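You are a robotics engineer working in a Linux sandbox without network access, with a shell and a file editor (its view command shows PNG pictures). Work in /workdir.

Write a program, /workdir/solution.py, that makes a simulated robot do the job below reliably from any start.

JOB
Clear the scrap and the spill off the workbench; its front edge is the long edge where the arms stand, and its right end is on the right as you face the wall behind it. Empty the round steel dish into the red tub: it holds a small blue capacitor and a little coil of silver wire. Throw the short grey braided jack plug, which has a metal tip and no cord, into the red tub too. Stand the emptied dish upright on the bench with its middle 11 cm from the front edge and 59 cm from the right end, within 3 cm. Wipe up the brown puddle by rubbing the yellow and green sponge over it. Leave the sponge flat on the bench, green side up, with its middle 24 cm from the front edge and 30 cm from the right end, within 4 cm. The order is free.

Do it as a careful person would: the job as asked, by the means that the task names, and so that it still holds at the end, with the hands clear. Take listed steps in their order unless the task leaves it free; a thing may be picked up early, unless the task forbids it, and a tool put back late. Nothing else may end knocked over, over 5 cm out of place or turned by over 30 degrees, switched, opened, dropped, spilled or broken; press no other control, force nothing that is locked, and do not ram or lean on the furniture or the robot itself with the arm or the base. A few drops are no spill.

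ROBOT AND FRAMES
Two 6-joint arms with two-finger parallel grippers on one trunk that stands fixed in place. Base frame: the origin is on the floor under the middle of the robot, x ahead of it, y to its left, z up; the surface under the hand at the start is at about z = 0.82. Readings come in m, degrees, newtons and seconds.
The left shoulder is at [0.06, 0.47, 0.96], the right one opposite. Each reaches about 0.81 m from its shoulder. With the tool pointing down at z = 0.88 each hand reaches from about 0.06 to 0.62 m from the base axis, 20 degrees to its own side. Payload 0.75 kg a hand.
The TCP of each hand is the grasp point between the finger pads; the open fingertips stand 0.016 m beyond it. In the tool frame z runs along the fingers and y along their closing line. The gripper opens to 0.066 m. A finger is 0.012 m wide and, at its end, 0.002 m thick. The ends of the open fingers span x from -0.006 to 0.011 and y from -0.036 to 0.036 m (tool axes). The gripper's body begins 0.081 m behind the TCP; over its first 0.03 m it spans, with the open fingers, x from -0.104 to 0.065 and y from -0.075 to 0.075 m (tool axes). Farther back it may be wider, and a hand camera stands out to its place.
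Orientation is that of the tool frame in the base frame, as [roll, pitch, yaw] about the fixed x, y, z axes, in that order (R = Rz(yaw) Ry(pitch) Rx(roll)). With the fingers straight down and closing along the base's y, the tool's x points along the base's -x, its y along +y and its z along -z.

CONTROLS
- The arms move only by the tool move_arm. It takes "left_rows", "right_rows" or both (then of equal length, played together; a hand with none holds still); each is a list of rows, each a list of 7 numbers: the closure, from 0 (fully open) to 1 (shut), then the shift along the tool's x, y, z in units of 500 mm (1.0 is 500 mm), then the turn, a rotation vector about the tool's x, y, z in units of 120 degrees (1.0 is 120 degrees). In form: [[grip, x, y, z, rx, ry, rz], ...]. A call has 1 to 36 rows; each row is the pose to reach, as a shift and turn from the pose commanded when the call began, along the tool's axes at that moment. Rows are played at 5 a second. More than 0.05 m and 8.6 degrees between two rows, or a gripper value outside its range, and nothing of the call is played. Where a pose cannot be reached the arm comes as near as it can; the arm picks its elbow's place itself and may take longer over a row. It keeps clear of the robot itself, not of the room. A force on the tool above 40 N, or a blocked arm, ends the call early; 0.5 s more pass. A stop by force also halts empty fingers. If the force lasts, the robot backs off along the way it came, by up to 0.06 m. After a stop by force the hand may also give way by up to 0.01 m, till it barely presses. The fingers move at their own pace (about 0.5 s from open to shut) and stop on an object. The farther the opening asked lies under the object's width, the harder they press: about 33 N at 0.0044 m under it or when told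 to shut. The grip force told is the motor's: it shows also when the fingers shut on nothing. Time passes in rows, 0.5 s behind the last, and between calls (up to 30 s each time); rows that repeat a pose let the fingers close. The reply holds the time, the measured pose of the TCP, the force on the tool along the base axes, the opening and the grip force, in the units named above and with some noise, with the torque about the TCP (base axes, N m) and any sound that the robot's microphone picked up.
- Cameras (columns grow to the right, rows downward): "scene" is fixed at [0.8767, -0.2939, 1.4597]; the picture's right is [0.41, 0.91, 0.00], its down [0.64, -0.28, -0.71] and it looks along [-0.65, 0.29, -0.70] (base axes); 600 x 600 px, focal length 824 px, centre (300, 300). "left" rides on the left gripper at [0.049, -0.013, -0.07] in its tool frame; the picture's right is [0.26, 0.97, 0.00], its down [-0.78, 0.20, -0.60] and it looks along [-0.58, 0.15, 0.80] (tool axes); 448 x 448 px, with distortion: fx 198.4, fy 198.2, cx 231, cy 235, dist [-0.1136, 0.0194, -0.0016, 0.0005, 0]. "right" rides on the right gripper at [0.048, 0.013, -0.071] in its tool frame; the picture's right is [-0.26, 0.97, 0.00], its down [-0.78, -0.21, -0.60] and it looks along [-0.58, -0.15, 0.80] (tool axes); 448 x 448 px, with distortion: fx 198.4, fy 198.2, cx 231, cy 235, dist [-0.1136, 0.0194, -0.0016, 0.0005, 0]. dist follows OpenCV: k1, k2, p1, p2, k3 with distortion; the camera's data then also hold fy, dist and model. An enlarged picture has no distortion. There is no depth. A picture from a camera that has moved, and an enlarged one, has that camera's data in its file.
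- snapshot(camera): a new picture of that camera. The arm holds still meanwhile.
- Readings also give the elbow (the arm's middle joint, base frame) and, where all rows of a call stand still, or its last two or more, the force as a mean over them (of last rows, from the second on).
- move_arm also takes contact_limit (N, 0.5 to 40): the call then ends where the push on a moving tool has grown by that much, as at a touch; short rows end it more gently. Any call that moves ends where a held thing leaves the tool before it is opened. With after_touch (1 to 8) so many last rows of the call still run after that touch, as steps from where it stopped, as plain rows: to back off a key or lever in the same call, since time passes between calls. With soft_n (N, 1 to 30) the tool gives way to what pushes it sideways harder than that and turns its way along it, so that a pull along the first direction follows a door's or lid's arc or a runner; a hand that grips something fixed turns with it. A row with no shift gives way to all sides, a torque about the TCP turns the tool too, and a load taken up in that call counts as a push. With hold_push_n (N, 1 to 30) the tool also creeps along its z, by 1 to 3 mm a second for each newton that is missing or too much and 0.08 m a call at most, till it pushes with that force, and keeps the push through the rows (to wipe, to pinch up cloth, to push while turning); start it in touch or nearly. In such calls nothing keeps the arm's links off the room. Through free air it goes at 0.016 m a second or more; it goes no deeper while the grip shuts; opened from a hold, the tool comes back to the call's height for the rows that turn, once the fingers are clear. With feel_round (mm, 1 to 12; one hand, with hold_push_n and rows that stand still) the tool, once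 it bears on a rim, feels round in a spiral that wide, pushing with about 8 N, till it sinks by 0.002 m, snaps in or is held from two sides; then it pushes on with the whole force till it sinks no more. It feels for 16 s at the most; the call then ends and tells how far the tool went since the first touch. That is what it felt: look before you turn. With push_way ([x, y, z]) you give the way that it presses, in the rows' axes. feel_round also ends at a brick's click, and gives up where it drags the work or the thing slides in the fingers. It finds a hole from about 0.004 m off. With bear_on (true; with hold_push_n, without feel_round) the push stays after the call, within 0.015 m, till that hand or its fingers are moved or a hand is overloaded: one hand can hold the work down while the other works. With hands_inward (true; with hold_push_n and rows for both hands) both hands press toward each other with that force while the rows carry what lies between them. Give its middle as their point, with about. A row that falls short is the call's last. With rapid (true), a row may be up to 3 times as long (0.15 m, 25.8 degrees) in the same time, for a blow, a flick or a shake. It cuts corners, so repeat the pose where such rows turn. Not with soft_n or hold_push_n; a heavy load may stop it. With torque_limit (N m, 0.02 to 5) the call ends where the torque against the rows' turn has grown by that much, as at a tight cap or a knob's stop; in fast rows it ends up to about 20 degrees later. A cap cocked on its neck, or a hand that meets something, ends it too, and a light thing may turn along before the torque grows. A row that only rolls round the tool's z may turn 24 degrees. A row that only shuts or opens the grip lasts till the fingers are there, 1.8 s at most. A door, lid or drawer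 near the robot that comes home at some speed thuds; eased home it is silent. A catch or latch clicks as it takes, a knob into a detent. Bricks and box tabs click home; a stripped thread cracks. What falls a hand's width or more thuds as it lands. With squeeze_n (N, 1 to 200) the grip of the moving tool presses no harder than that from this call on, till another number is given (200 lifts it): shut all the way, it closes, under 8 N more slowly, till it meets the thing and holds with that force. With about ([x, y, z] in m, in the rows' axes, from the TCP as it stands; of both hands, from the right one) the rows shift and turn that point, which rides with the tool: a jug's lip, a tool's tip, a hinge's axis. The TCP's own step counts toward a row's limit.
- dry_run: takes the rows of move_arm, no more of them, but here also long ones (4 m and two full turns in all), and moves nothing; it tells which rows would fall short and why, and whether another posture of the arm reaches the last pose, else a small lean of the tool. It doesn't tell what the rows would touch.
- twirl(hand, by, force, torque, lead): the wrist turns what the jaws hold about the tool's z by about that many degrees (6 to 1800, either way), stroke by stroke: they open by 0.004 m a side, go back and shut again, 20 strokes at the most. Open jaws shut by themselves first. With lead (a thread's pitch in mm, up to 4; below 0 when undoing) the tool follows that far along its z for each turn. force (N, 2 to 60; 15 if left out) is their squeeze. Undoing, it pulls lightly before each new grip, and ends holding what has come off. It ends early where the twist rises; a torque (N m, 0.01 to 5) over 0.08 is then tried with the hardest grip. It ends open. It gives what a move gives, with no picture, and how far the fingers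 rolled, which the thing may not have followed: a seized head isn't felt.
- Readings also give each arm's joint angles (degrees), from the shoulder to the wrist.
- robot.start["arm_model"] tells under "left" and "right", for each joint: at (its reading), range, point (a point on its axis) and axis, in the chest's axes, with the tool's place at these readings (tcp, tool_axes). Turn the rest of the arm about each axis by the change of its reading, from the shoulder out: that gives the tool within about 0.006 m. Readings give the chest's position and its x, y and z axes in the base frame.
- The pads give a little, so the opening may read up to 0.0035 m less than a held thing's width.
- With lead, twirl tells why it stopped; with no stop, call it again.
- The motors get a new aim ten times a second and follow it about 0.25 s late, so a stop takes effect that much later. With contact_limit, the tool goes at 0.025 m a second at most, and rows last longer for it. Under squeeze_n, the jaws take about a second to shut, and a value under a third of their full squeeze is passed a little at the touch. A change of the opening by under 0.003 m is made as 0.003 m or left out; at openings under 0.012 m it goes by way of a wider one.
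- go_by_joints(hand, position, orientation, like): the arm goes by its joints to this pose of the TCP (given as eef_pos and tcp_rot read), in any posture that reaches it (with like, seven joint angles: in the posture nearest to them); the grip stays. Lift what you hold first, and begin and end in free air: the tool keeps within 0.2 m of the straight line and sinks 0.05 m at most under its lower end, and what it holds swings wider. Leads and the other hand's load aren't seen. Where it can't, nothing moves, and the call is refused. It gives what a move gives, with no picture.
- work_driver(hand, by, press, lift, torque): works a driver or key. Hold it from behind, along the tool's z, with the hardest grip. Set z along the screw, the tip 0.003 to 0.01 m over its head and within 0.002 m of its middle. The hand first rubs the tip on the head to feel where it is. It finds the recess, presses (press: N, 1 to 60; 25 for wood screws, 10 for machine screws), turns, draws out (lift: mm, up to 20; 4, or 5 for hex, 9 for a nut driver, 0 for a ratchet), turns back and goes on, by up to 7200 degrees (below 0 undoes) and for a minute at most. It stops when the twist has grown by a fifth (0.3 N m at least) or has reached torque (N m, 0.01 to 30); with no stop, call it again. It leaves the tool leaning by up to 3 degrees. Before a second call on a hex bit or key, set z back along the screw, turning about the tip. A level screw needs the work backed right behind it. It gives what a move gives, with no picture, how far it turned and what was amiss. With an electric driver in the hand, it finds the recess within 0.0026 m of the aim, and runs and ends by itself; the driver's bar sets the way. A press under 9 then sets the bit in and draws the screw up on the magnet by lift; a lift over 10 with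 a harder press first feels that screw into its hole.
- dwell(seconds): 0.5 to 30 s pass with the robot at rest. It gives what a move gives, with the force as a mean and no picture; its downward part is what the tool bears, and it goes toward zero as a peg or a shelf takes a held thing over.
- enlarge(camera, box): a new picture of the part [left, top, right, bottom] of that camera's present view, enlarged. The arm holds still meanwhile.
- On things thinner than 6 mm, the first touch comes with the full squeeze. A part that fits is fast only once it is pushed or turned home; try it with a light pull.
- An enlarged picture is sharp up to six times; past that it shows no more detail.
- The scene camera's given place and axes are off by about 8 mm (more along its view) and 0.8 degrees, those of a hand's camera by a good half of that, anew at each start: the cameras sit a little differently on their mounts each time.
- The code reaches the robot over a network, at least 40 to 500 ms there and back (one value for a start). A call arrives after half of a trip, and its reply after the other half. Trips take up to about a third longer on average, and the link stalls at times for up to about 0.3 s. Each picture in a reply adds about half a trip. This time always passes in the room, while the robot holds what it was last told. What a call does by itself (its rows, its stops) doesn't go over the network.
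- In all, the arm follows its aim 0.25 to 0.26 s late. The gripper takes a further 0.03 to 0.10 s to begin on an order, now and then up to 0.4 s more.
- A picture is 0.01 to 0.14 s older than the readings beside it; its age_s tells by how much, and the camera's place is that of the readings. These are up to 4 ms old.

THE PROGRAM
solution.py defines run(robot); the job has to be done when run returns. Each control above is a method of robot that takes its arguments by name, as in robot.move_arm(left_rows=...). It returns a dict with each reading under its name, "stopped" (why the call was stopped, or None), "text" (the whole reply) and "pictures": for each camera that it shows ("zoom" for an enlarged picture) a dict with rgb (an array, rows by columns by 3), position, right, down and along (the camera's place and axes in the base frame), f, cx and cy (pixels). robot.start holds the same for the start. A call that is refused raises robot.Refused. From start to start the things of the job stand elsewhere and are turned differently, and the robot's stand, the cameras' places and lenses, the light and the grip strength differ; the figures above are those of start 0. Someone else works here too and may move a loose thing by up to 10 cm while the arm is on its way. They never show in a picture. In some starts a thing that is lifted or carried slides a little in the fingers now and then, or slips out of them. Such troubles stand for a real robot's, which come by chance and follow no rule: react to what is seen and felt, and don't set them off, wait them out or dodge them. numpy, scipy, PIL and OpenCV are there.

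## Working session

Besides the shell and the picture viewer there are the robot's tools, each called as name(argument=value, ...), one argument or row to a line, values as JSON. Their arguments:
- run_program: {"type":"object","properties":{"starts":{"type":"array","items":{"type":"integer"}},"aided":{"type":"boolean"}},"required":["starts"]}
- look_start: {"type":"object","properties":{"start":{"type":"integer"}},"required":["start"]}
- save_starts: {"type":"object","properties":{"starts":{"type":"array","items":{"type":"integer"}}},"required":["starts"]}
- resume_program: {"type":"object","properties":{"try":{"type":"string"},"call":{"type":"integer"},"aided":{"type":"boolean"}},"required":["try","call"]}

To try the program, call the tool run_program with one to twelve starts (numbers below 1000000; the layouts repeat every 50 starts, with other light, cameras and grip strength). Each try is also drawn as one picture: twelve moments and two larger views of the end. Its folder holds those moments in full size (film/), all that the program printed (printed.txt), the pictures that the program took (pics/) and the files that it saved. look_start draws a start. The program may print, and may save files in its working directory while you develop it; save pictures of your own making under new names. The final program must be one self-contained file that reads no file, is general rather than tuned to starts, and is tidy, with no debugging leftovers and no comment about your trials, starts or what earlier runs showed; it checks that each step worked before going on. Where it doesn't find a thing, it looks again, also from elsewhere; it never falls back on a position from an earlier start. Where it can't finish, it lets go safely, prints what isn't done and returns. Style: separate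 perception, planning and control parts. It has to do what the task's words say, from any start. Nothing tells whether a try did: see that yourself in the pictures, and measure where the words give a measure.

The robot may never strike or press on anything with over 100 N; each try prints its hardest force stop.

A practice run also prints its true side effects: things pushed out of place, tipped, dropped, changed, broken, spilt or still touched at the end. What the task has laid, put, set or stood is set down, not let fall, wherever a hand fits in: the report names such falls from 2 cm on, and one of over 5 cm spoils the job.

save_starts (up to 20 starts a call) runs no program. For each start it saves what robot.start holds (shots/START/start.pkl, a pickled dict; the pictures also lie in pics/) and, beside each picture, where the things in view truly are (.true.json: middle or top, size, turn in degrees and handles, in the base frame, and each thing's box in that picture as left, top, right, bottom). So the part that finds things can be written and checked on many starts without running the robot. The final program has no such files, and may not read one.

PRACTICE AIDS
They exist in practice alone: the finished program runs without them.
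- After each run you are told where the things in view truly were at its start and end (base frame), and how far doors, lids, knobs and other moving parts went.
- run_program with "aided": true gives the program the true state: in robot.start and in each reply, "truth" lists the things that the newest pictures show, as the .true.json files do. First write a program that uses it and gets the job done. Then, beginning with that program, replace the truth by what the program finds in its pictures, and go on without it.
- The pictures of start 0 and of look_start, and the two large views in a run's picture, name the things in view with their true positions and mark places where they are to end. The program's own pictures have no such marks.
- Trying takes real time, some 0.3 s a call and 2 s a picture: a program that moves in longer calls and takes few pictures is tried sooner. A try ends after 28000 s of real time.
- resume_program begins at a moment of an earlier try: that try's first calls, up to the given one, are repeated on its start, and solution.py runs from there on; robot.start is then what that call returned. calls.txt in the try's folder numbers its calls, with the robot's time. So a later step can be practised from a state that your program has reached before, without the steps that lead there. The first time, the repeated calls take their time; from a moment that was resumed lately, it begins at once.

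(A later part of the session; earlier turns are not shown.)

View /workdir/runs/034_start42/film.png

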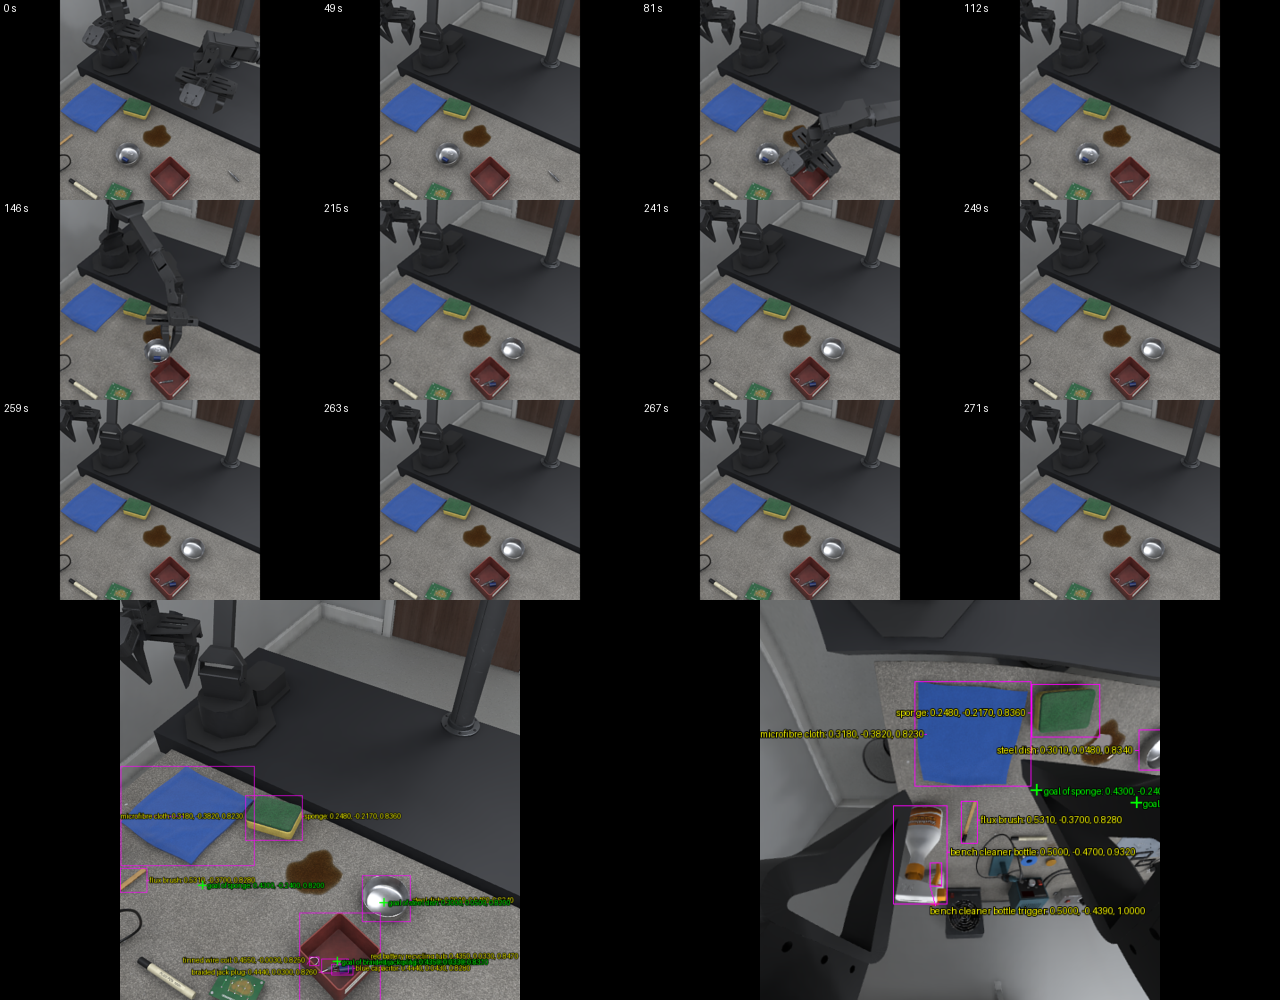

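View /workdir/runs/034_start40/film.png

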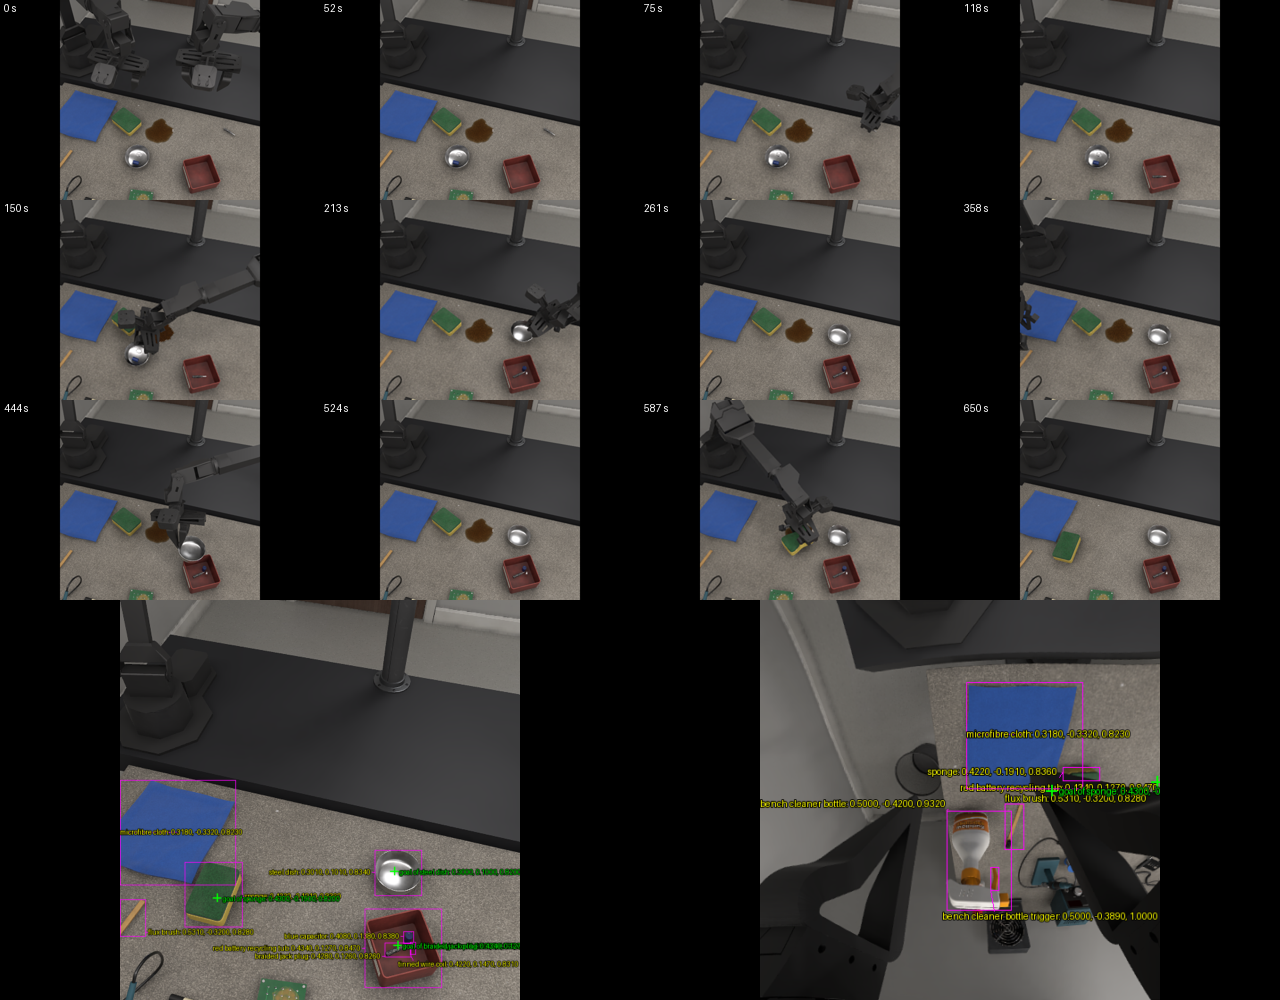

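```bash
cd /workdir; wc -l src/*; grep -n "no way to take" src/*
```

```text
  174 src/00_head.py
  375 src/10_see.py
  270 src/15_things.py
  418 src/20_plan.py
  195 src/30_control.py
  460 src/40_job.py
 1892 total
src/40_job.py:193:            raise Failed(f"there is no way to take the {name}")
```

```bash
cd /workdir; cat src/00_head.py src/20_plan.py
```

```text
"""Clears a workbench with two arms: scrap into the tub, dish and sponge to their places, puddle wiped up.

Perception  matches the grain of the bench top between the cameras. That yields one map of the bench,
            the true pose of a hand from one picture, and the places of the things.
Planning    chooses hands, grasps and paths that are in reach and clear of the things on the bench.
Control     moves the hands to true poses.
Job         runs the steps and checks each one.

Lengths are in metres and angles in degrees, in the robot's base frame.
"""
import copy
import re
from collections import Counter
from contextlib import suppress
from dataclasses import dataclass, replace
from functools import cached_property
from itertools import product
from typing import NamedTuple

import cv2
import numpy as np
from scipy.ndimage import map_coordinates
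from scipy.optimize import least_squares, minimize
from scipy.spatial.transform import Rotation

BENCH_Z = 0.82
HANDS = ("left", "right")

# Goals: distance from the front edge, distance from the right end.
GOALS = {"dish": (0.11, 0.59), "sponge": (0.24, 0.30)}


@dataclass(frozen=True)
class Shape:
    """An upright prism with rounded corners."""
    length: float
    width: float
    corner: float
    height: float

    @property
    def round(self):
        return self.length == 2 * self.corner

    @property
    def hull(self):
        """Points round the foot and the top, in the shape's own frame."""
        spokes = heading(np.arange(15, 360, 30.0))
        ring = np.sign(spokes) * (np.array([self.length, self.width]) / 2 - self.corner) + self.corner * spokes
        ring = np.r_[ring, (ring + np.roll(ring, 1, axis=0)) / 2]
        return np.concatenate([np.c_[ring, np.full(len(ring), z)] for z in (0, self.height)])


TUB = Shape(0.0895, 0.0895, 0.006, 0.055)
SPONGE = Shape(0.095, 0.065, 0.008, 0.031)
DISH = Shape(0.079, 0.079, 0.0395, 0.029)
PLUG = Shape(0.044, 0.007, 0.003, 0.007)
CAPACITOR = Shape(0.019, 0.0125, 0.002, 0.0125)
COIL = Shape(0.016, 0.016, 0.008, 0.01)

FULL_OPENING = 0.066
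FINGERTIP = 0.016  # how far the fingertips stand beyond the TCP
X_AXIS, Y_AXIS, UP = np.eye(3)
FINGERS_DOWN = np.diag([-1.0, 1.0, -1.0])


class Failed(Exception):
    """A step could not be done."""


TROUBLES = (Failed, ValueError, cv2.error)  # a fit can also break down on a poor picture


# ---------------------------------------------------------------- geometry

def turn(axis, degrees):
    """The rotation about an axis; either may be an array of many."""
    vectors = np.asarray(axis, float) * np.asarray(degrees, float)[..., None]
    return Rotation.from_rotvec(vectors.reshape(-1, 3), degrees=True).as_matrix().reshape(vectors.shape + (3,))


def turn_between(a, b):
    """The rotation vector, in base axes, that takes orientation a to b."""
    return Rotation.from_matrix(b @ a.T).as_rotvec(degrees=True)


def wrapped(degrees):
    return (degrees + 180) % 360 - 180


def heading(degrees):
    return np.stack([np.cos(np.radians(degrees)), np.sin(np.radians(degrees))], -1)


def bearing(vector):
    return np.degrees(np.arctan2(vector[..., 1], vector[..., 0]))


def at_height(xy, height=0.0):
    """The point at this height over the bench."""
    xy = np.asarray(xy, float)[..., :2]
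    return np.concatenate([xy, np.full(xy.shape[:-1] + (1,), BENCH_Z + height)], -1)


def distance(a, b):
    return float(np.linalg.norm(np.subtract(a, b)))


@dataclass(frozen=True, eq=False)
class Pose:
    """A position and an orientation, or arrays of many."""
    p: np.ndarray
    R: np.ndarray

    @classmethod
    def stack(cls, poses):
        return cls(np.array([pose.p for pose in poses]), np.array([pose.R for pose in poses]))

    def __getitem__(self, index):
        return Pose(self.p[index], self.R[index])

    def __matmul__(self, other):
        """Chains two poses, or carries points from this frame into its parent."""
        if isinstance(other, Pose):
            return Pose(self.p + (self.R @ other.p[..., None])[..., 0], self.R @ other.R)
        return (self.p if self.p.ndim == 1 else self.p[..., None, :]) + other @ np.swapaxes(self.R, -1, -2)

    def inverse(self):
        back = np.swapaxes(self.R, -1, -2)
        return Pose(-(back @ self.p[..., None])[..., 0], back)

    def raised(self, height):
        return self.shifted(height * UP)

    def shifted(self, shift):
        return Pose(self.p + shift, self.R)

    def nudged(self, change):
        """Shifted by the first three numbers and turned by the last three (radians)."""
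        return Pose(self.p + change[:3], Rotation.from_rotvec(change[3:]).as_matrix() @ self.R)

    def toward(self, other, share):
        return Pose(self.p + share * (other.p - self.p), turn(turn_between(self.R, other.R), share) @ self.R)


@dataclass(frozen=True, eq=False)
class Thing:
    """A thing that rests on the bench; yaw is the heading of its length."""
    shape: Shape
    xy: np.ndarray
    yaw: float = 0.0

    @property
    def pose(self):
        return Pose(at_height(self.xy), turn(UP, self.yaw))

    @property
    def hull(self):
        return self.pose @ self.shape.hull

    def turned_like(self, other):
        """The same thing, its yaw given as near to the other's as its symmetry allows."""
        if self.shape.round:
            return replace(self, yaw=other.yaw)
        folds = 4 if self.shape.length == self.shape.width else 2
        return replace(self, yaw=other.yaw + wrapped(folds * (self.yaw - other.yaw)) / folds)

    def outside(self, points):
        """The signed distance of points from the footprint."""
        s = self.shape
        local = np.abs((np.asarray(points)[..., :2] - self.xy) @ heading(np.array([self.yaw, self.yaw + 90])).T)
        over = local - [s.length / 2 - s.corner, s.width / 2 - s.corner]
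        return np.linalg.norm(np.maximum(over, 0), axis=-1) + np.minimum(over.max(-1), 0) - s.corner



# ---------------------------------------------------------------- planning: reach and clearance

def excess(value, easy, limit):
    """Zero up to easy, one at limit, and prohibitive beyond it."""
    share = np.maximum((value - easy) / (limit - easy), 0)
    return np.where(share > 1, 100 + share, share ** 2)


FEASIBLE = 100  # plans that cost less break no limit
EASY = 2.2  # plans that cost less keep well away from all limits


def cheapest(options):
    """The best of some plans, each of which begins with its cost."""
    return min(options, key=lambda option: option[0])


class Arm:
    """One arm's geometry, and how its true tool pose lies against the readings."""

    def __init__(self, model, chest, camera):
        points = np.array(model["point"]) + chest
        self.camera = camera  # in the tool frame
        self.shoulder = points[1]
        self.upper, self.fore = distance(points[1], points[3]), distance(points[3], points[5])
        self.hand = distance(points[5], np.add(model["tcp"], chest))
        self.offset, self.twist = np.zeros(3), np.eye(3)

    def true(self, read):
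        return Pose(read.p + self.offset, self.twist @ read.R)

    def as_read(self, true):
        return Pose(true.p - self.offset, self.twist.T @ true.R)

    def outward(self, xy):
        """The heading from the shoulder to a place."""
        return bearing(np.asarray(xy)[..., :2] - self.shoulder[:2])

    def joints(self, read):
        """The angles at waist, shoulder and elbow and the wrist's swivel, bend and roll for poses as read."""
        wrist = read.p - self.hand * read.R[..., 2]
        out, up = np.linalg.norm(wrist[..., :2] - self.shoulder[:2], axis=-1), wrist[..., 2] - self.shoulder[2]
        cosine = (out ** 2 + up ** 2 - self.upper ** 2 - self.fore ** 2) / (2 * self.upper * self.fore)
        elbow = np.arccos(np.clip(cosine, -1, 1))
        lean = np.arctan2(out, up) - np.arctan2(self.fore * np.sin(elbow), self.upper + self.fore * np.cos(elbow))
        waist = self.outward(wrist)
        m = np.swapaxes(turn(UP, waist) @ turn(Y_AXIS, np.degrees(lean + elbow)), -1, -2) @ read.R
        rest = [lean, elbow, np.arctan2(m[..., 1, 2], m[..., 0, 2]), np.arccos(np.clip(m[..., 2, 2], -1, 1)),
                np.arctan2(m[..., 2, 1], -m[..., 2, 0])]
        return np.stack([waist, *np.degrees(rest)], -1)

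    def forearm(self, joints):
        """The forearm's pose at the wrist, its z pointing away from the elbow."""
        waist, lean, elbow = np.moveaxis(joints[..., :3], -1, 0)
        upper, fore = (turn(UP, waist) @ turn(Y_AXIS, angle) for angle in (lean, lean + elbow))
        return Pose(self.shoulder + self.upper * upper[..., 2] + self.fore * fore[..., 2], fore)

    def tool(self, joints):
        swivel, bend, roll = np.moveaxis(joints[..., 3:], -1, 0)
        forearm = self.forearm(joints)
        orientation = forearm.R @ turn(UP, swivel) @ turn(Y_AXIS, bend) @ turn(UP, roll)
        return Pose(forearm.p + self.hand * orientation[..., 2], orientation)

    def links(self, poses):
        """Points along the forearm."""
        return self.forearm(self.joints(self.as_read(poses))) @ np.outer([0, -0.08, -0.16], UP)

    def strain(self, poses):
        """The cost of poses by how near the joints come to their ends. A straight elbow reads friction as force."""
        _, lean, elbow, swivel, bend, roll = np.moveaxis(self.joints(self.as_read(poses)), -1, 0)
        return (3 * excess(-elbow, -54, -25) + excess(elbow, 130, 145) + excess(lean, 62, 77)
                + excess(-bend, -38, -16) + excess(bend, 105, 121)
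                + excess(np.abs(swivel), 90, 160) + excess(np.abs(roll), 90, 165))


def tool_orientation(yaw, tilt=0.0, lean_heading=None):
    """Fingers down, closing across the heading yaw, then tilted so that they point towards lean_heading (or yaw)."""
    axis = at_height(heading((yaw if lean_heading is None else lean_heading) - 90.0), -BENCH_Z)
    return turn(axis, tilt) @ turn(UP, yaw) @ FINGERS_DOWN


def tool_yaw(poses):
    return bearing(poses.R[..., 1]) - 90


def finger_points(opening):
    """Points on the fingers' hull in the tool frame, from the tips up."""
    back = np.array([0, 0.008, 0.016, 0.026, 0.038, 0.052, 0.07])
    return np.array([(x, side * (opening / 2 + y), FINGERTIP - 0.001 - b) for b in back for side in (-1, 1)
                     for x in (-0.005 - 0.3 * b, 0.006 + 0.22 * b) for y in (0, 0.002 + 0.48 * b)])


def box_points(xs, ys, zs):
    return [(x, y, z) for x in xs for y in ys for z in zs]


# The fingers' rail, the housing behind it, the camera in front of it, and the wrist.
BODY_POINTS = np.array(box_points((-0.035, 0.035), (-0.075, -0.037, 0, 0.037, 0.075), (-0.081, -0.111))
                       + box_points((-0.104, -0.07), (-0.025, 0.025), (-0.088, -0.135))
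                       + box_points((0.065,), (-0.03, 0, 0.03), (-0.06, -0.111))
                       + [(0.04 * c, 0.04 * s, -0.17) for c, s in heading(np.arange(0, 360, 60))])
FOREARM_RADIUS = 0.045
PLATFORM_FRONT, PLATFORM_TOP = 0.19, 0.90
CRUISE_Z = BENCH_Z + TUB.height + FINGERTIP + 0.025  # an empty hand passes over the tub wherever that may be
SAFE_Z = 1.10  # and here it passes over the bottle


def keep_out(edges):
    """The back of the bench and its right rear corner, where tall tools and bottles are kept, as solid things."""
    parts = [((0.42, 0.9), (-0.1, 1.6), 0.15),  # from the front edge, from the right end, height
             ((0.275, 0.9), (-0.1, 0.13), 0.23)]
    return [Thing(Shape(np.ptp(deep), np.ptp(along), 0.0, height), edges.place(np.mean(deep), np.mean(along)),
                  bearing(edges.inward)) for deep, along, height in parts]


class Room:
    """What stands in the way."""

    def __init__(self, things):
        self.things = [thing for thing in things if thing is not None]

    def plus(self, *things):
        return Room([*self.things, *things])

    def gap(self, points):
        """The least distance of each set of points from the things and from the robot's own platform."""
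        gaps = [np.maximum(points[..., 0] - PLATFORM_FRONT, points[..., 2] - PLATFORM_TOP)]
        for thing in self.things:
            gaps.append(np.maximum(thing.outside(points), points[..., 2] - BENCH_Z - thing.shape.height))
        return np.min(gaps, axis=0).min(-1)

    def cost(self, arm, poses, opening, load=None, touched=(), margin=0.0):
        """The cost of tool poses by reach and clearance.

        Fingers and load may come near the things in touched; the hand's body keeps an added margin from all things.
        """
        whole = self.plus(*touched)
        body, links = poses @ BODY_POINTS, arm.links(poses)
        body_gap = np.minimum(whole.gap(body) - margin, body[..., 2].min(-1) - BENCH_Z)
        link_gap = np.minimum(whole.gap(links), links[..., 2].min(-1) - BENCH_Z) - FOREARM_RADIUS
        low_points = finger_points(opening) if load is None else np.r_[finger_points(opening), load]
        return (arm.strain(poses) + excess(-body_gap, -0.03, -0.004) + excess(-link_gap, -0.05, -0.01)
                + excess(-self.gap(poses @ low_points), -0.018, -0.002))


def arm_yaw(arm, pose):
    """The tool's yaw, counted so that the way from one value to another stays within the wrist's range."""
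    outward = arm.outward(pose.p)
    return outward + wrapped(tool_yaw(pose) - outward)


def route(arm, room, start, goal, opening, load=None):
    """The cost and the poses of a path of the form up, across, down. A load stays as low as it can.

    Where the straight way is out of reach, the path bows toward the shoulder.
    """
    swing = arm_yaw(arm, goal) - arm_yaw(arm, start)
    unswung = Pose(goal.p, turn(UP, -swing) @ goal.R)
    shares = np.linspace(0, 1, 3 + int(max(distance(start.p, goal.p) / 0.015, abs(swing) / 8)))
    across = Pose.stack([start.toward(unswung, share) for share in shares])
    across = Pose(across.p, turn(UP, swing * shares) @ across.R)
    inward = at_height(-heading(arm.outward(across.p)) * np.sin(np.pi * shares)[:, None], -BENCH_Z)
    lowest = max(min(start.p[2], goal.p[2]), CRUISE_Z if load is None else BENCH_Z)
    options = []
    for least, bow in product(lowest + np.arange(0, 0.15, 0.01), (0, 0.03, 0.07)):
        path = across.shifted(np.maximum(least - across.p[:, 2:], 0) * UP + bow * inward)
        cost = room.cost(arm, path, opening, load)[1:].max() + 4 * (least - BENCH_Z) + 6 * bow
        options.append((cost, [path[k] for k in range(len(shares))] + [goal]))
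    return cheapest(options)


# ---------------------------------------------------------------- planning: the steps

class Grasp(NamedTuple):
    """A way of taking a thing. Poses are the tool's, in the thing's frame."""
    cost: float
    hand: str
    opening: float
    stages: list  # on the way on to the thing; the first two are for looking at it
    grip: Pose  # once the fingers have closed


def with_tips_at(xy, height, orientation, opening):
    """The tool pose with the middle of its fingertips over xy and their lowest corner at this height."""
    tips = finger_points(opening)[:8] @ orientation.T
    return Pose(at_height(xy, height - tips[:, 2].min()) - FINGERTIP * orientation[:, 2] * (1, 1, 0), orientation)


def plan_park(arm, eye):
    """A resting pose with the arm drawn in, and swung inward as far as the eye needs to see the bench."""
    sights = Grid((0.19, -0.32), (0.60, 0.42), 0.02).points().reshape(-1, 1, 3) - eye
    options = []
    for yaw in -np.sign(arm.shoulder[1]) * np.arange(15, 76, 15):
        pose = Pose(np.r_[arm.shoulder[:2] + 0.225 * heading(yaw), SAFE_Z], tool_orientation(yaw))
        parts = np.r_[pose @ BODY_POINTS, pose @ finger_points(FULL_OPENING), arm.links(pose)] - eye
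        passing = np.linalg.norm(np.cross(sights, parts), axis=-1) / np.linalg.norm(sights, axis=-1)
        options.append((np.mean(passing.min(1) < FOREARM_RADIUS) + abs(yaw) / 2000, pose))
    return cheapest(options)[1]


def plan_view(arms, room, xy, height):
    """A tool pose whose camera sees a place from this height and about straight above; as (cost, hand, pose)."""
    options, rim = [], at_height(xy + 0.05 * heading(np.arange(0, 360, 15)))
    ways = product(range(-160, 161, 20), range(0, 51, 10), (0, 0.02, 0.035))
    for (hand, arm), (swing, tilt, short) in product(arms.items(), ways):
        outward = arm.outward(xy)
        orientation = tool_orientation(outward + swing, tilt, outward)
        pose = Pose(at_height(xy - short * heading(outward), height) - orientation @ arm.camera.p, orientation)
        rays = pose.inverse() @ rim - arm.camera.p
        off_axis = np.degrees(np.arccos(rays @ arm.camera.R[:, 2] / np.linalg.norm(rays, axis=1)))
        x, y, _ = (arm.camera.p + rays * (FINGERTIP - arm.camera.p[2]) / rays[:, 2:]).T
        hidden = np.mean((off_axis > 46) | ((np.abs(y) > FULL_OPENING / 2 - 0.003) & (x < 0.011)))
        options.append((room.cost(arm, pose, FULL_OPENING) + 6 * hidden + 15 * short + abs(swing) / 400, hand, pose))
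    return cheapest(options)


def pinch_opening(shape):
    return shape.width + 0.019


def plan_pinch(arms, room, thing, tub):
    """The best grasp across the width of a small thing, if possible by a hand that also reaches the tub."""
    grasps, opening = [], pinch_opening(thing.shape)
    drops = {hand: plan_drop(arm, room, tub, finger_points(opening))[0] for hand, arm in arms.items()}
    room = room.plus(tub)
    for (hand, arm), yaw in product(arms.items(), thing.yaw + np.arange(0, 360, 30 if thing.shape.round else 180)):
        leans = [(tilt, yaw) for tilt in (0, 12, -12, 24, -24, 36)] + list(product((8, 16), (yaw + 90, yaw - 90)))
        for tilt, lean_heading in leans:
            pose = with_tips_at(thing.xy, 0.0, tool_orientation(yaw, tilt, lean_heading), opening)
            poses = [pose.raised(height) for height in (0.065, 0.035, 0.012, 0)]
            cost = room.cost(arm, Pose.stack(poses), opening, touched=[thing]).max()
            cost += min(drops[hand], FEASIBLE / 2) / 3 + (abs(tilt) / 30 if lean_heading == yaw else tilt / 8)
            stages = [thing.pose.inverse() @ pose for pose in poses]
            grasps.append(Grasp(cost, hand, opening, stages, stages[-1]))
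    return cheapest(grasps)


DROP_OPENING = 0.022


def plan_drop(arm, room, tub, load):
    """The cost, and the tool's poses over the tub and in it, for letting go of a small thing with the points load."""
    options, outward = [], arm.outward(tub.xy)
    points = np.r_[finger_points(DROP_OPENING), load]
    for tilt, swing, height in product(range(0, 41, 10), (0, -30, 30), (0.02, 0.028, 0.036, 0.046)):
        place = tub.xy + heading(outward) * np.tan(np.radians(tilt)) * (TUB.height - height) / 2
        pose = with_tips_at(place, height, tool_orientation(outward + swing, tilt, outward), DROP_OPENING)
        pose = pose.raised(max(BENCH_Z + 0.012 - (pose @ points)[:, 2].min(), 0))
        placed = pose @ points
        free = np.maximum(-tub.outside(placed) - 0.003, placed[:, 2] - BENCH_Z - TUB.height).min()
        poses = [pose.raised(BENCH_Z + TUB.height + 0.02 - placed[:, 2].min()), pose]
        cost = room.cost(arm, Pose.stack(poses), DROP_OPENING, touched=[tub]).max()
        options.append((cost + excess(-free, -0.016, -0.006) + 25 * height + tilt / 60, poses))
    return cheapest(options)


DISH_OPENING = 0.022
DISH_HOVER = 0.05
POUR_TILTS = np.arange(0, 131, 10)
POUR_YAWS = np.arange(-140, 141, 10)


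def rim_grip(tilt, side):
    """The tool's pose in the dish's frame for a grip on its wall; the fingers point along x, tilted from upright."""
    tip_height = 0.011
    place = (0.55 * (DISH.height - tip_height) * np.tan(np.radians(tilt)), side * (DISH.corner - 0.002))
    return with_tips_at(place, tip_height, tool_orientation(0.0, tilt), 0.0).raised(-BENCH_Z)


def plan_stand(arm, room, thing, grip, content=None):
    """The yaw that best suits taking or leaving a thing with this grip, clear of its content; as (cost, Thing)."""
    yaws = np.arange(0, 360, 7.5)
    poses = Pose(np.tile(at_height(thing.xy), (len(yaws), 1)), turn(UP, yaws)) @ grip
    costs = np.maximum(*(room.cost(arm, poses.raised(up), DISH_OPENING, touched=[thing]) for up in (0, DISH_HOVER)))
    costs += np.abs(wrapped(tool_yaw(poses) - arm.outward(thing.xy))) / 300
    if content is not None:
        gap = content.outside(poses @ finger_points(DISH_OPENING)[:16]).min(-1)
        costs += np.clip(1 - gap / 0.008, 0, 1.5)
    return costs.min(), replace(thing, yaw=yaws[costs.argmin()])


def plan_pour(arm, room, tub, grip):
    """The cost and the tool's poses for tipping the held dish over the tub, from level to past upright.

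    For each part of the rim that could serve as the lip, the dish's yaw along the way is found by dynamic programming.
    """
    load = grip.inverse() @ DISH.hull[::2]
    tilts = POUR_TILTS[:, None] + 0.0 * POUR_YAWS
    yaws = arm.outward(tub.xy) - tool_yaw(grip) + POUR_YAWS + 0.0 * tilts
    apart = np.abs(np.subtract.outer(POUR_YAWS, POUR_YAWS))
    options = []
    for lip_angle in bearing(grip.p) + np.arange(80, 281, 20):
        lip = np.r_[DISH.corner * heading(lip_angle), DISH.height]
        orientations = turn(UP, yaws) @ turn(np.r_[heading(lip_angle + 90), 0], tilts)
        lips = at_height(tub.xy - 0.012 * heading(yaws + lip_angle), TUB.height + 0.016)
        lips[..., 2] += DISH.height * np.maximum(np.cos(np.radians(tilts)), 0) + np.maximum(0.008 - tilts / 5000, 0)
        tools = Pose(lips - orientations @ lip, orientations) @ grip
        lifts = np.maximum(BENCH_Z + 0.028 - (tools @ BODY_POINTS)[..., 2].min(-1), 0)
        tools = tools.shifted(lifts[..., None] * UP)
        costs = room.plus(tub).cost(arm, tools, 0.005, load, margin=0.018) + excess(lifts, 0, 0.045) * 4
        wrist = arm.joints(arm.as_read(tools))[..., 3:]
        total, ways = costs[0], []
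        for k in range(1, len(POUR_TILTS)):
            swing = np.abs(wrist[k, :, None] - wrist[k - 1, None, :]).max(-1)
            step = total + excess(apart, 0, 21) / (2 if POUR_TILTS[k] < 70 else 1) + excess(swing, 15, 45)
            ways.append(step.argmin(1))
            total = step.min(1) + costs[k]
        columns = [total.argmin()]
        for way in ways[::-1]:
            columns.insert(0, way[columns[0]])
        cost = total.min() if total.min() >= FEASIBLE else total.min() / 5
        options.append((cost, [tools[k, column] for k, column in enumerate(columns)]))
    return cheapest(options)


def plan_dish_grasp(arms, room, dish, capacitor, destination, tub=None):
    """The best grasp for bringing the dish to a place, by way of a pour into the tub if one is given."""
    options = []
    for (hand, arm), tilt, side in product(arms.items(), (20, 32, 42), (-1, 1)):
        grip = rim_grip(tilt, side)
        cost, turned = plan_stand(arm, room.plus(tub), dish, grip, capacitor)
        cost += plan_stand(arm, room.plus(tub), Thing(DISH, destination), sagged(grip))[0] + tilt / 100
        stages = [dish.pose.inverse() @ turned.pose @ grip.raised(height) for height in (DISH_HOVER, 0.03, 0)]
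        options.append((Grasp(cost, hand, DISH_OPENING, stages, stages[-1]), sagged(grip)))
    best = None
    for grasp, grip in sorted(options, key=lambda option: option[0].cost):
        if best is not None and grasp.cost >= best.cost:
            break
        if tub is not None and grasp.cost < FEASIBLE:
            grasp = grasp._replace(cost=grasp.cost + plan_pour(arms[grasp.hand], room, tub, grip)[0])
        best = cheapest([grasp, best or grasp])
    return best


def clear_place(room, shape, goal, leeway):
    """The place within leeway of the goal that keeps a thing clear of the others, whichever way it is turned."""
    places = Grid.around(goal, leeway, leeway / 8).points().reshape(-1, 3)
    away = np.linalg.norm(places[:, :2] - goal, axis=1)
    gaps = room.gap(places[:, None]) - shape.length / 2
    best = np.argmax(np.where(away <= leeway, np.minimum(gaps, 0.018) - 0.3 * away, -1))
    if gaps[best] < 0.002:
        raise Failed("something stands in its place")
    return places[best, :2]


SPONGE_GRIP = 0.042
# The sponge is as wide as the open jaws. One finger goes down beside it and keeps nudging it while the other follows.
# For each stage: the roll, and how far the first fingertip is beside the sponge and over its top.
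STRADDLE = [(18, 0.005, 0.035), (18, 0.005, 0.008), (18, 0.005, -0.009), (18, -0.002, -0.009),
            (0, -0.006, -0.009), (0, -0.008, -0.02)]


def sponge_reach(arm, places, grip):
    """The strain of bringing the held sponge to all these places at the one yaw that suits them best."""
    sponges = Pose(at_height(places)[:, None], turn(UP, np.arange(0, 360, 15.0)))
    tools = sponges @ grip
    return arm.strain(Pose(tools.p, np.broadcast_to(tools.R, tools.p.shape + (3,)))).max(0).min()


def plan_straddle(arms, room, sponge, errands):
    """The best way of getting a finger down either side of the sponge; errands are sets of places to reach with it."""
    grasps = []
    for (hand, arm), yaw, tilt, side in product(arms.items(), (0, 180), (0, 12, -12, 24, -24, 34, -34), (-1, 1)):
        level = tool_orientation(yaw, tilt)
        tip = np.array([0, side * np.sign(level[1, 1]) * FULL_OPENING / 2, FINGERTIP - 0.001])
        ahead = level[0, 2] * 0.012
        stages = []
        for roll, beside, over in STRADDLE:
            orientation = turn(X_AXIS, -side * roll) @ level
            place = np.array([ahead, side * (FULL_OPENING / 2 + beside), SPONGE.height + over])
            stages.append(Pose(place - orientation @ tip, orientation))
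        cost = room.cost(arm, sponge.pose @ Pose.stack(stages), FULL_OPENING, touched=[sponge]).max() + abs(tilt) / 30
        grip = Pose(stages[-1].p * (1, 0, 1), level)
        cost += sum(sponge_reach(arm, places, grip) for places in errands)
        grasps.append(Grasp(cost, hand, FULL_OPENING, stages, grip))
    return cheapest(grasps)


def plan_wipe(arm, room, spill, grip):
    """The cost and the tool's poses for rubbing the held sponge to and fro over the places in spill."""
    edges = np.r_[finger_points(SPONGE_GRIP), grip.inverse() @ SPONGE.hull]
    spill = spill[::len(spill) // 400 + 1]
    options = [(np.inf, None)]
    for yaw in np.arange(0, 360, 15):
        axes = heading(np.array([yaw, yaw + 90]))
        low, high = (spill @ axes.T).min(0), (spill @ axes.T).max(0)
        middle, half = (low + high) / 2, np.maximum((high - low) / 2 - (0.022, 0.0), (0, 0.022))
        if arm.strain(Thing(SPONGE, middle @ axes, yaw).pose @ grip) >= FEASIBLE:
            continue
        stroke = np.linspace(-half[1], half[1], int(half[1] / 0.003))
        lanes = np.linspace(-half[0], half[0], int(np.ceil(half[0] / 0.014)) + 1)
        wanted = (middle + [(lane, side) for lane in lanes for side in (*stroke, *stroke[::-1])]) @ axes
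        places = Grid.around(middle @ axes, 0.1, 0.004).points().reshape(-1, 3)
        tools = Pose(places, np.tile(turn(UP, yaw), (len(places), 1, 1))) @ grip
        usable = np.flatnonzero((room.gap(tools @ edges) > 0.009) & (arm.strain(tools) < FEASIBLE))
        if not len(usable):
            continue
        chosen = usable[np.linalg.norm(wanted[:, None] - places[usable, :2], axis=-1).argmin(1)]
        passes = (Thing(SPONGE, np.zeros(2), yaw).outside(spill[:, None] - places[chosen, :2]) < -0.006).sum(1)
        cost = room.cost(arm, tools[chosen], SPONGE_GRIP).max() + 60 * np.mean(np.maximum(1 - passes / 8, 0))
        cost += 100 * max(np.linalg.norm(np.diff(places[chosen], axis=0), axis=-1).max() - 0.03, 0)
        options.append((cost, [tools[k] for k in chosen[::2]]))
    return cheapest(options)


def plan_sponge_rest(arm, room, xy, grip):
    """The cost, the sponge at rest, and the shift that draws the open jaws off along its length."""
    options = []
    for yaw, way in product(np.arange(0, 360, 15), (-1, 1)):
        sponge = Thing(SPONGE, xy, yaw)
        pose, shift = sponge.pose @ grip, np.r_[way * 0.074 * heading(yaw), 0]
        poses = Pose.stack([pose, pose.shifted(shift / 2), pose.shifted(shift), pose.shifted(shift).raised(0.04)])
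        gap = room.gap(sponge.hull)
        cost = room.cost(arm, poses, FULL_OPENING).max() + excess(-gap, -0.02, 0.0)
        options.append((cost + abs(wrapped(tool_yaw(pose))) / 90 + 8 * shift[0], sponge, shift))
    return cheapest(options)
```

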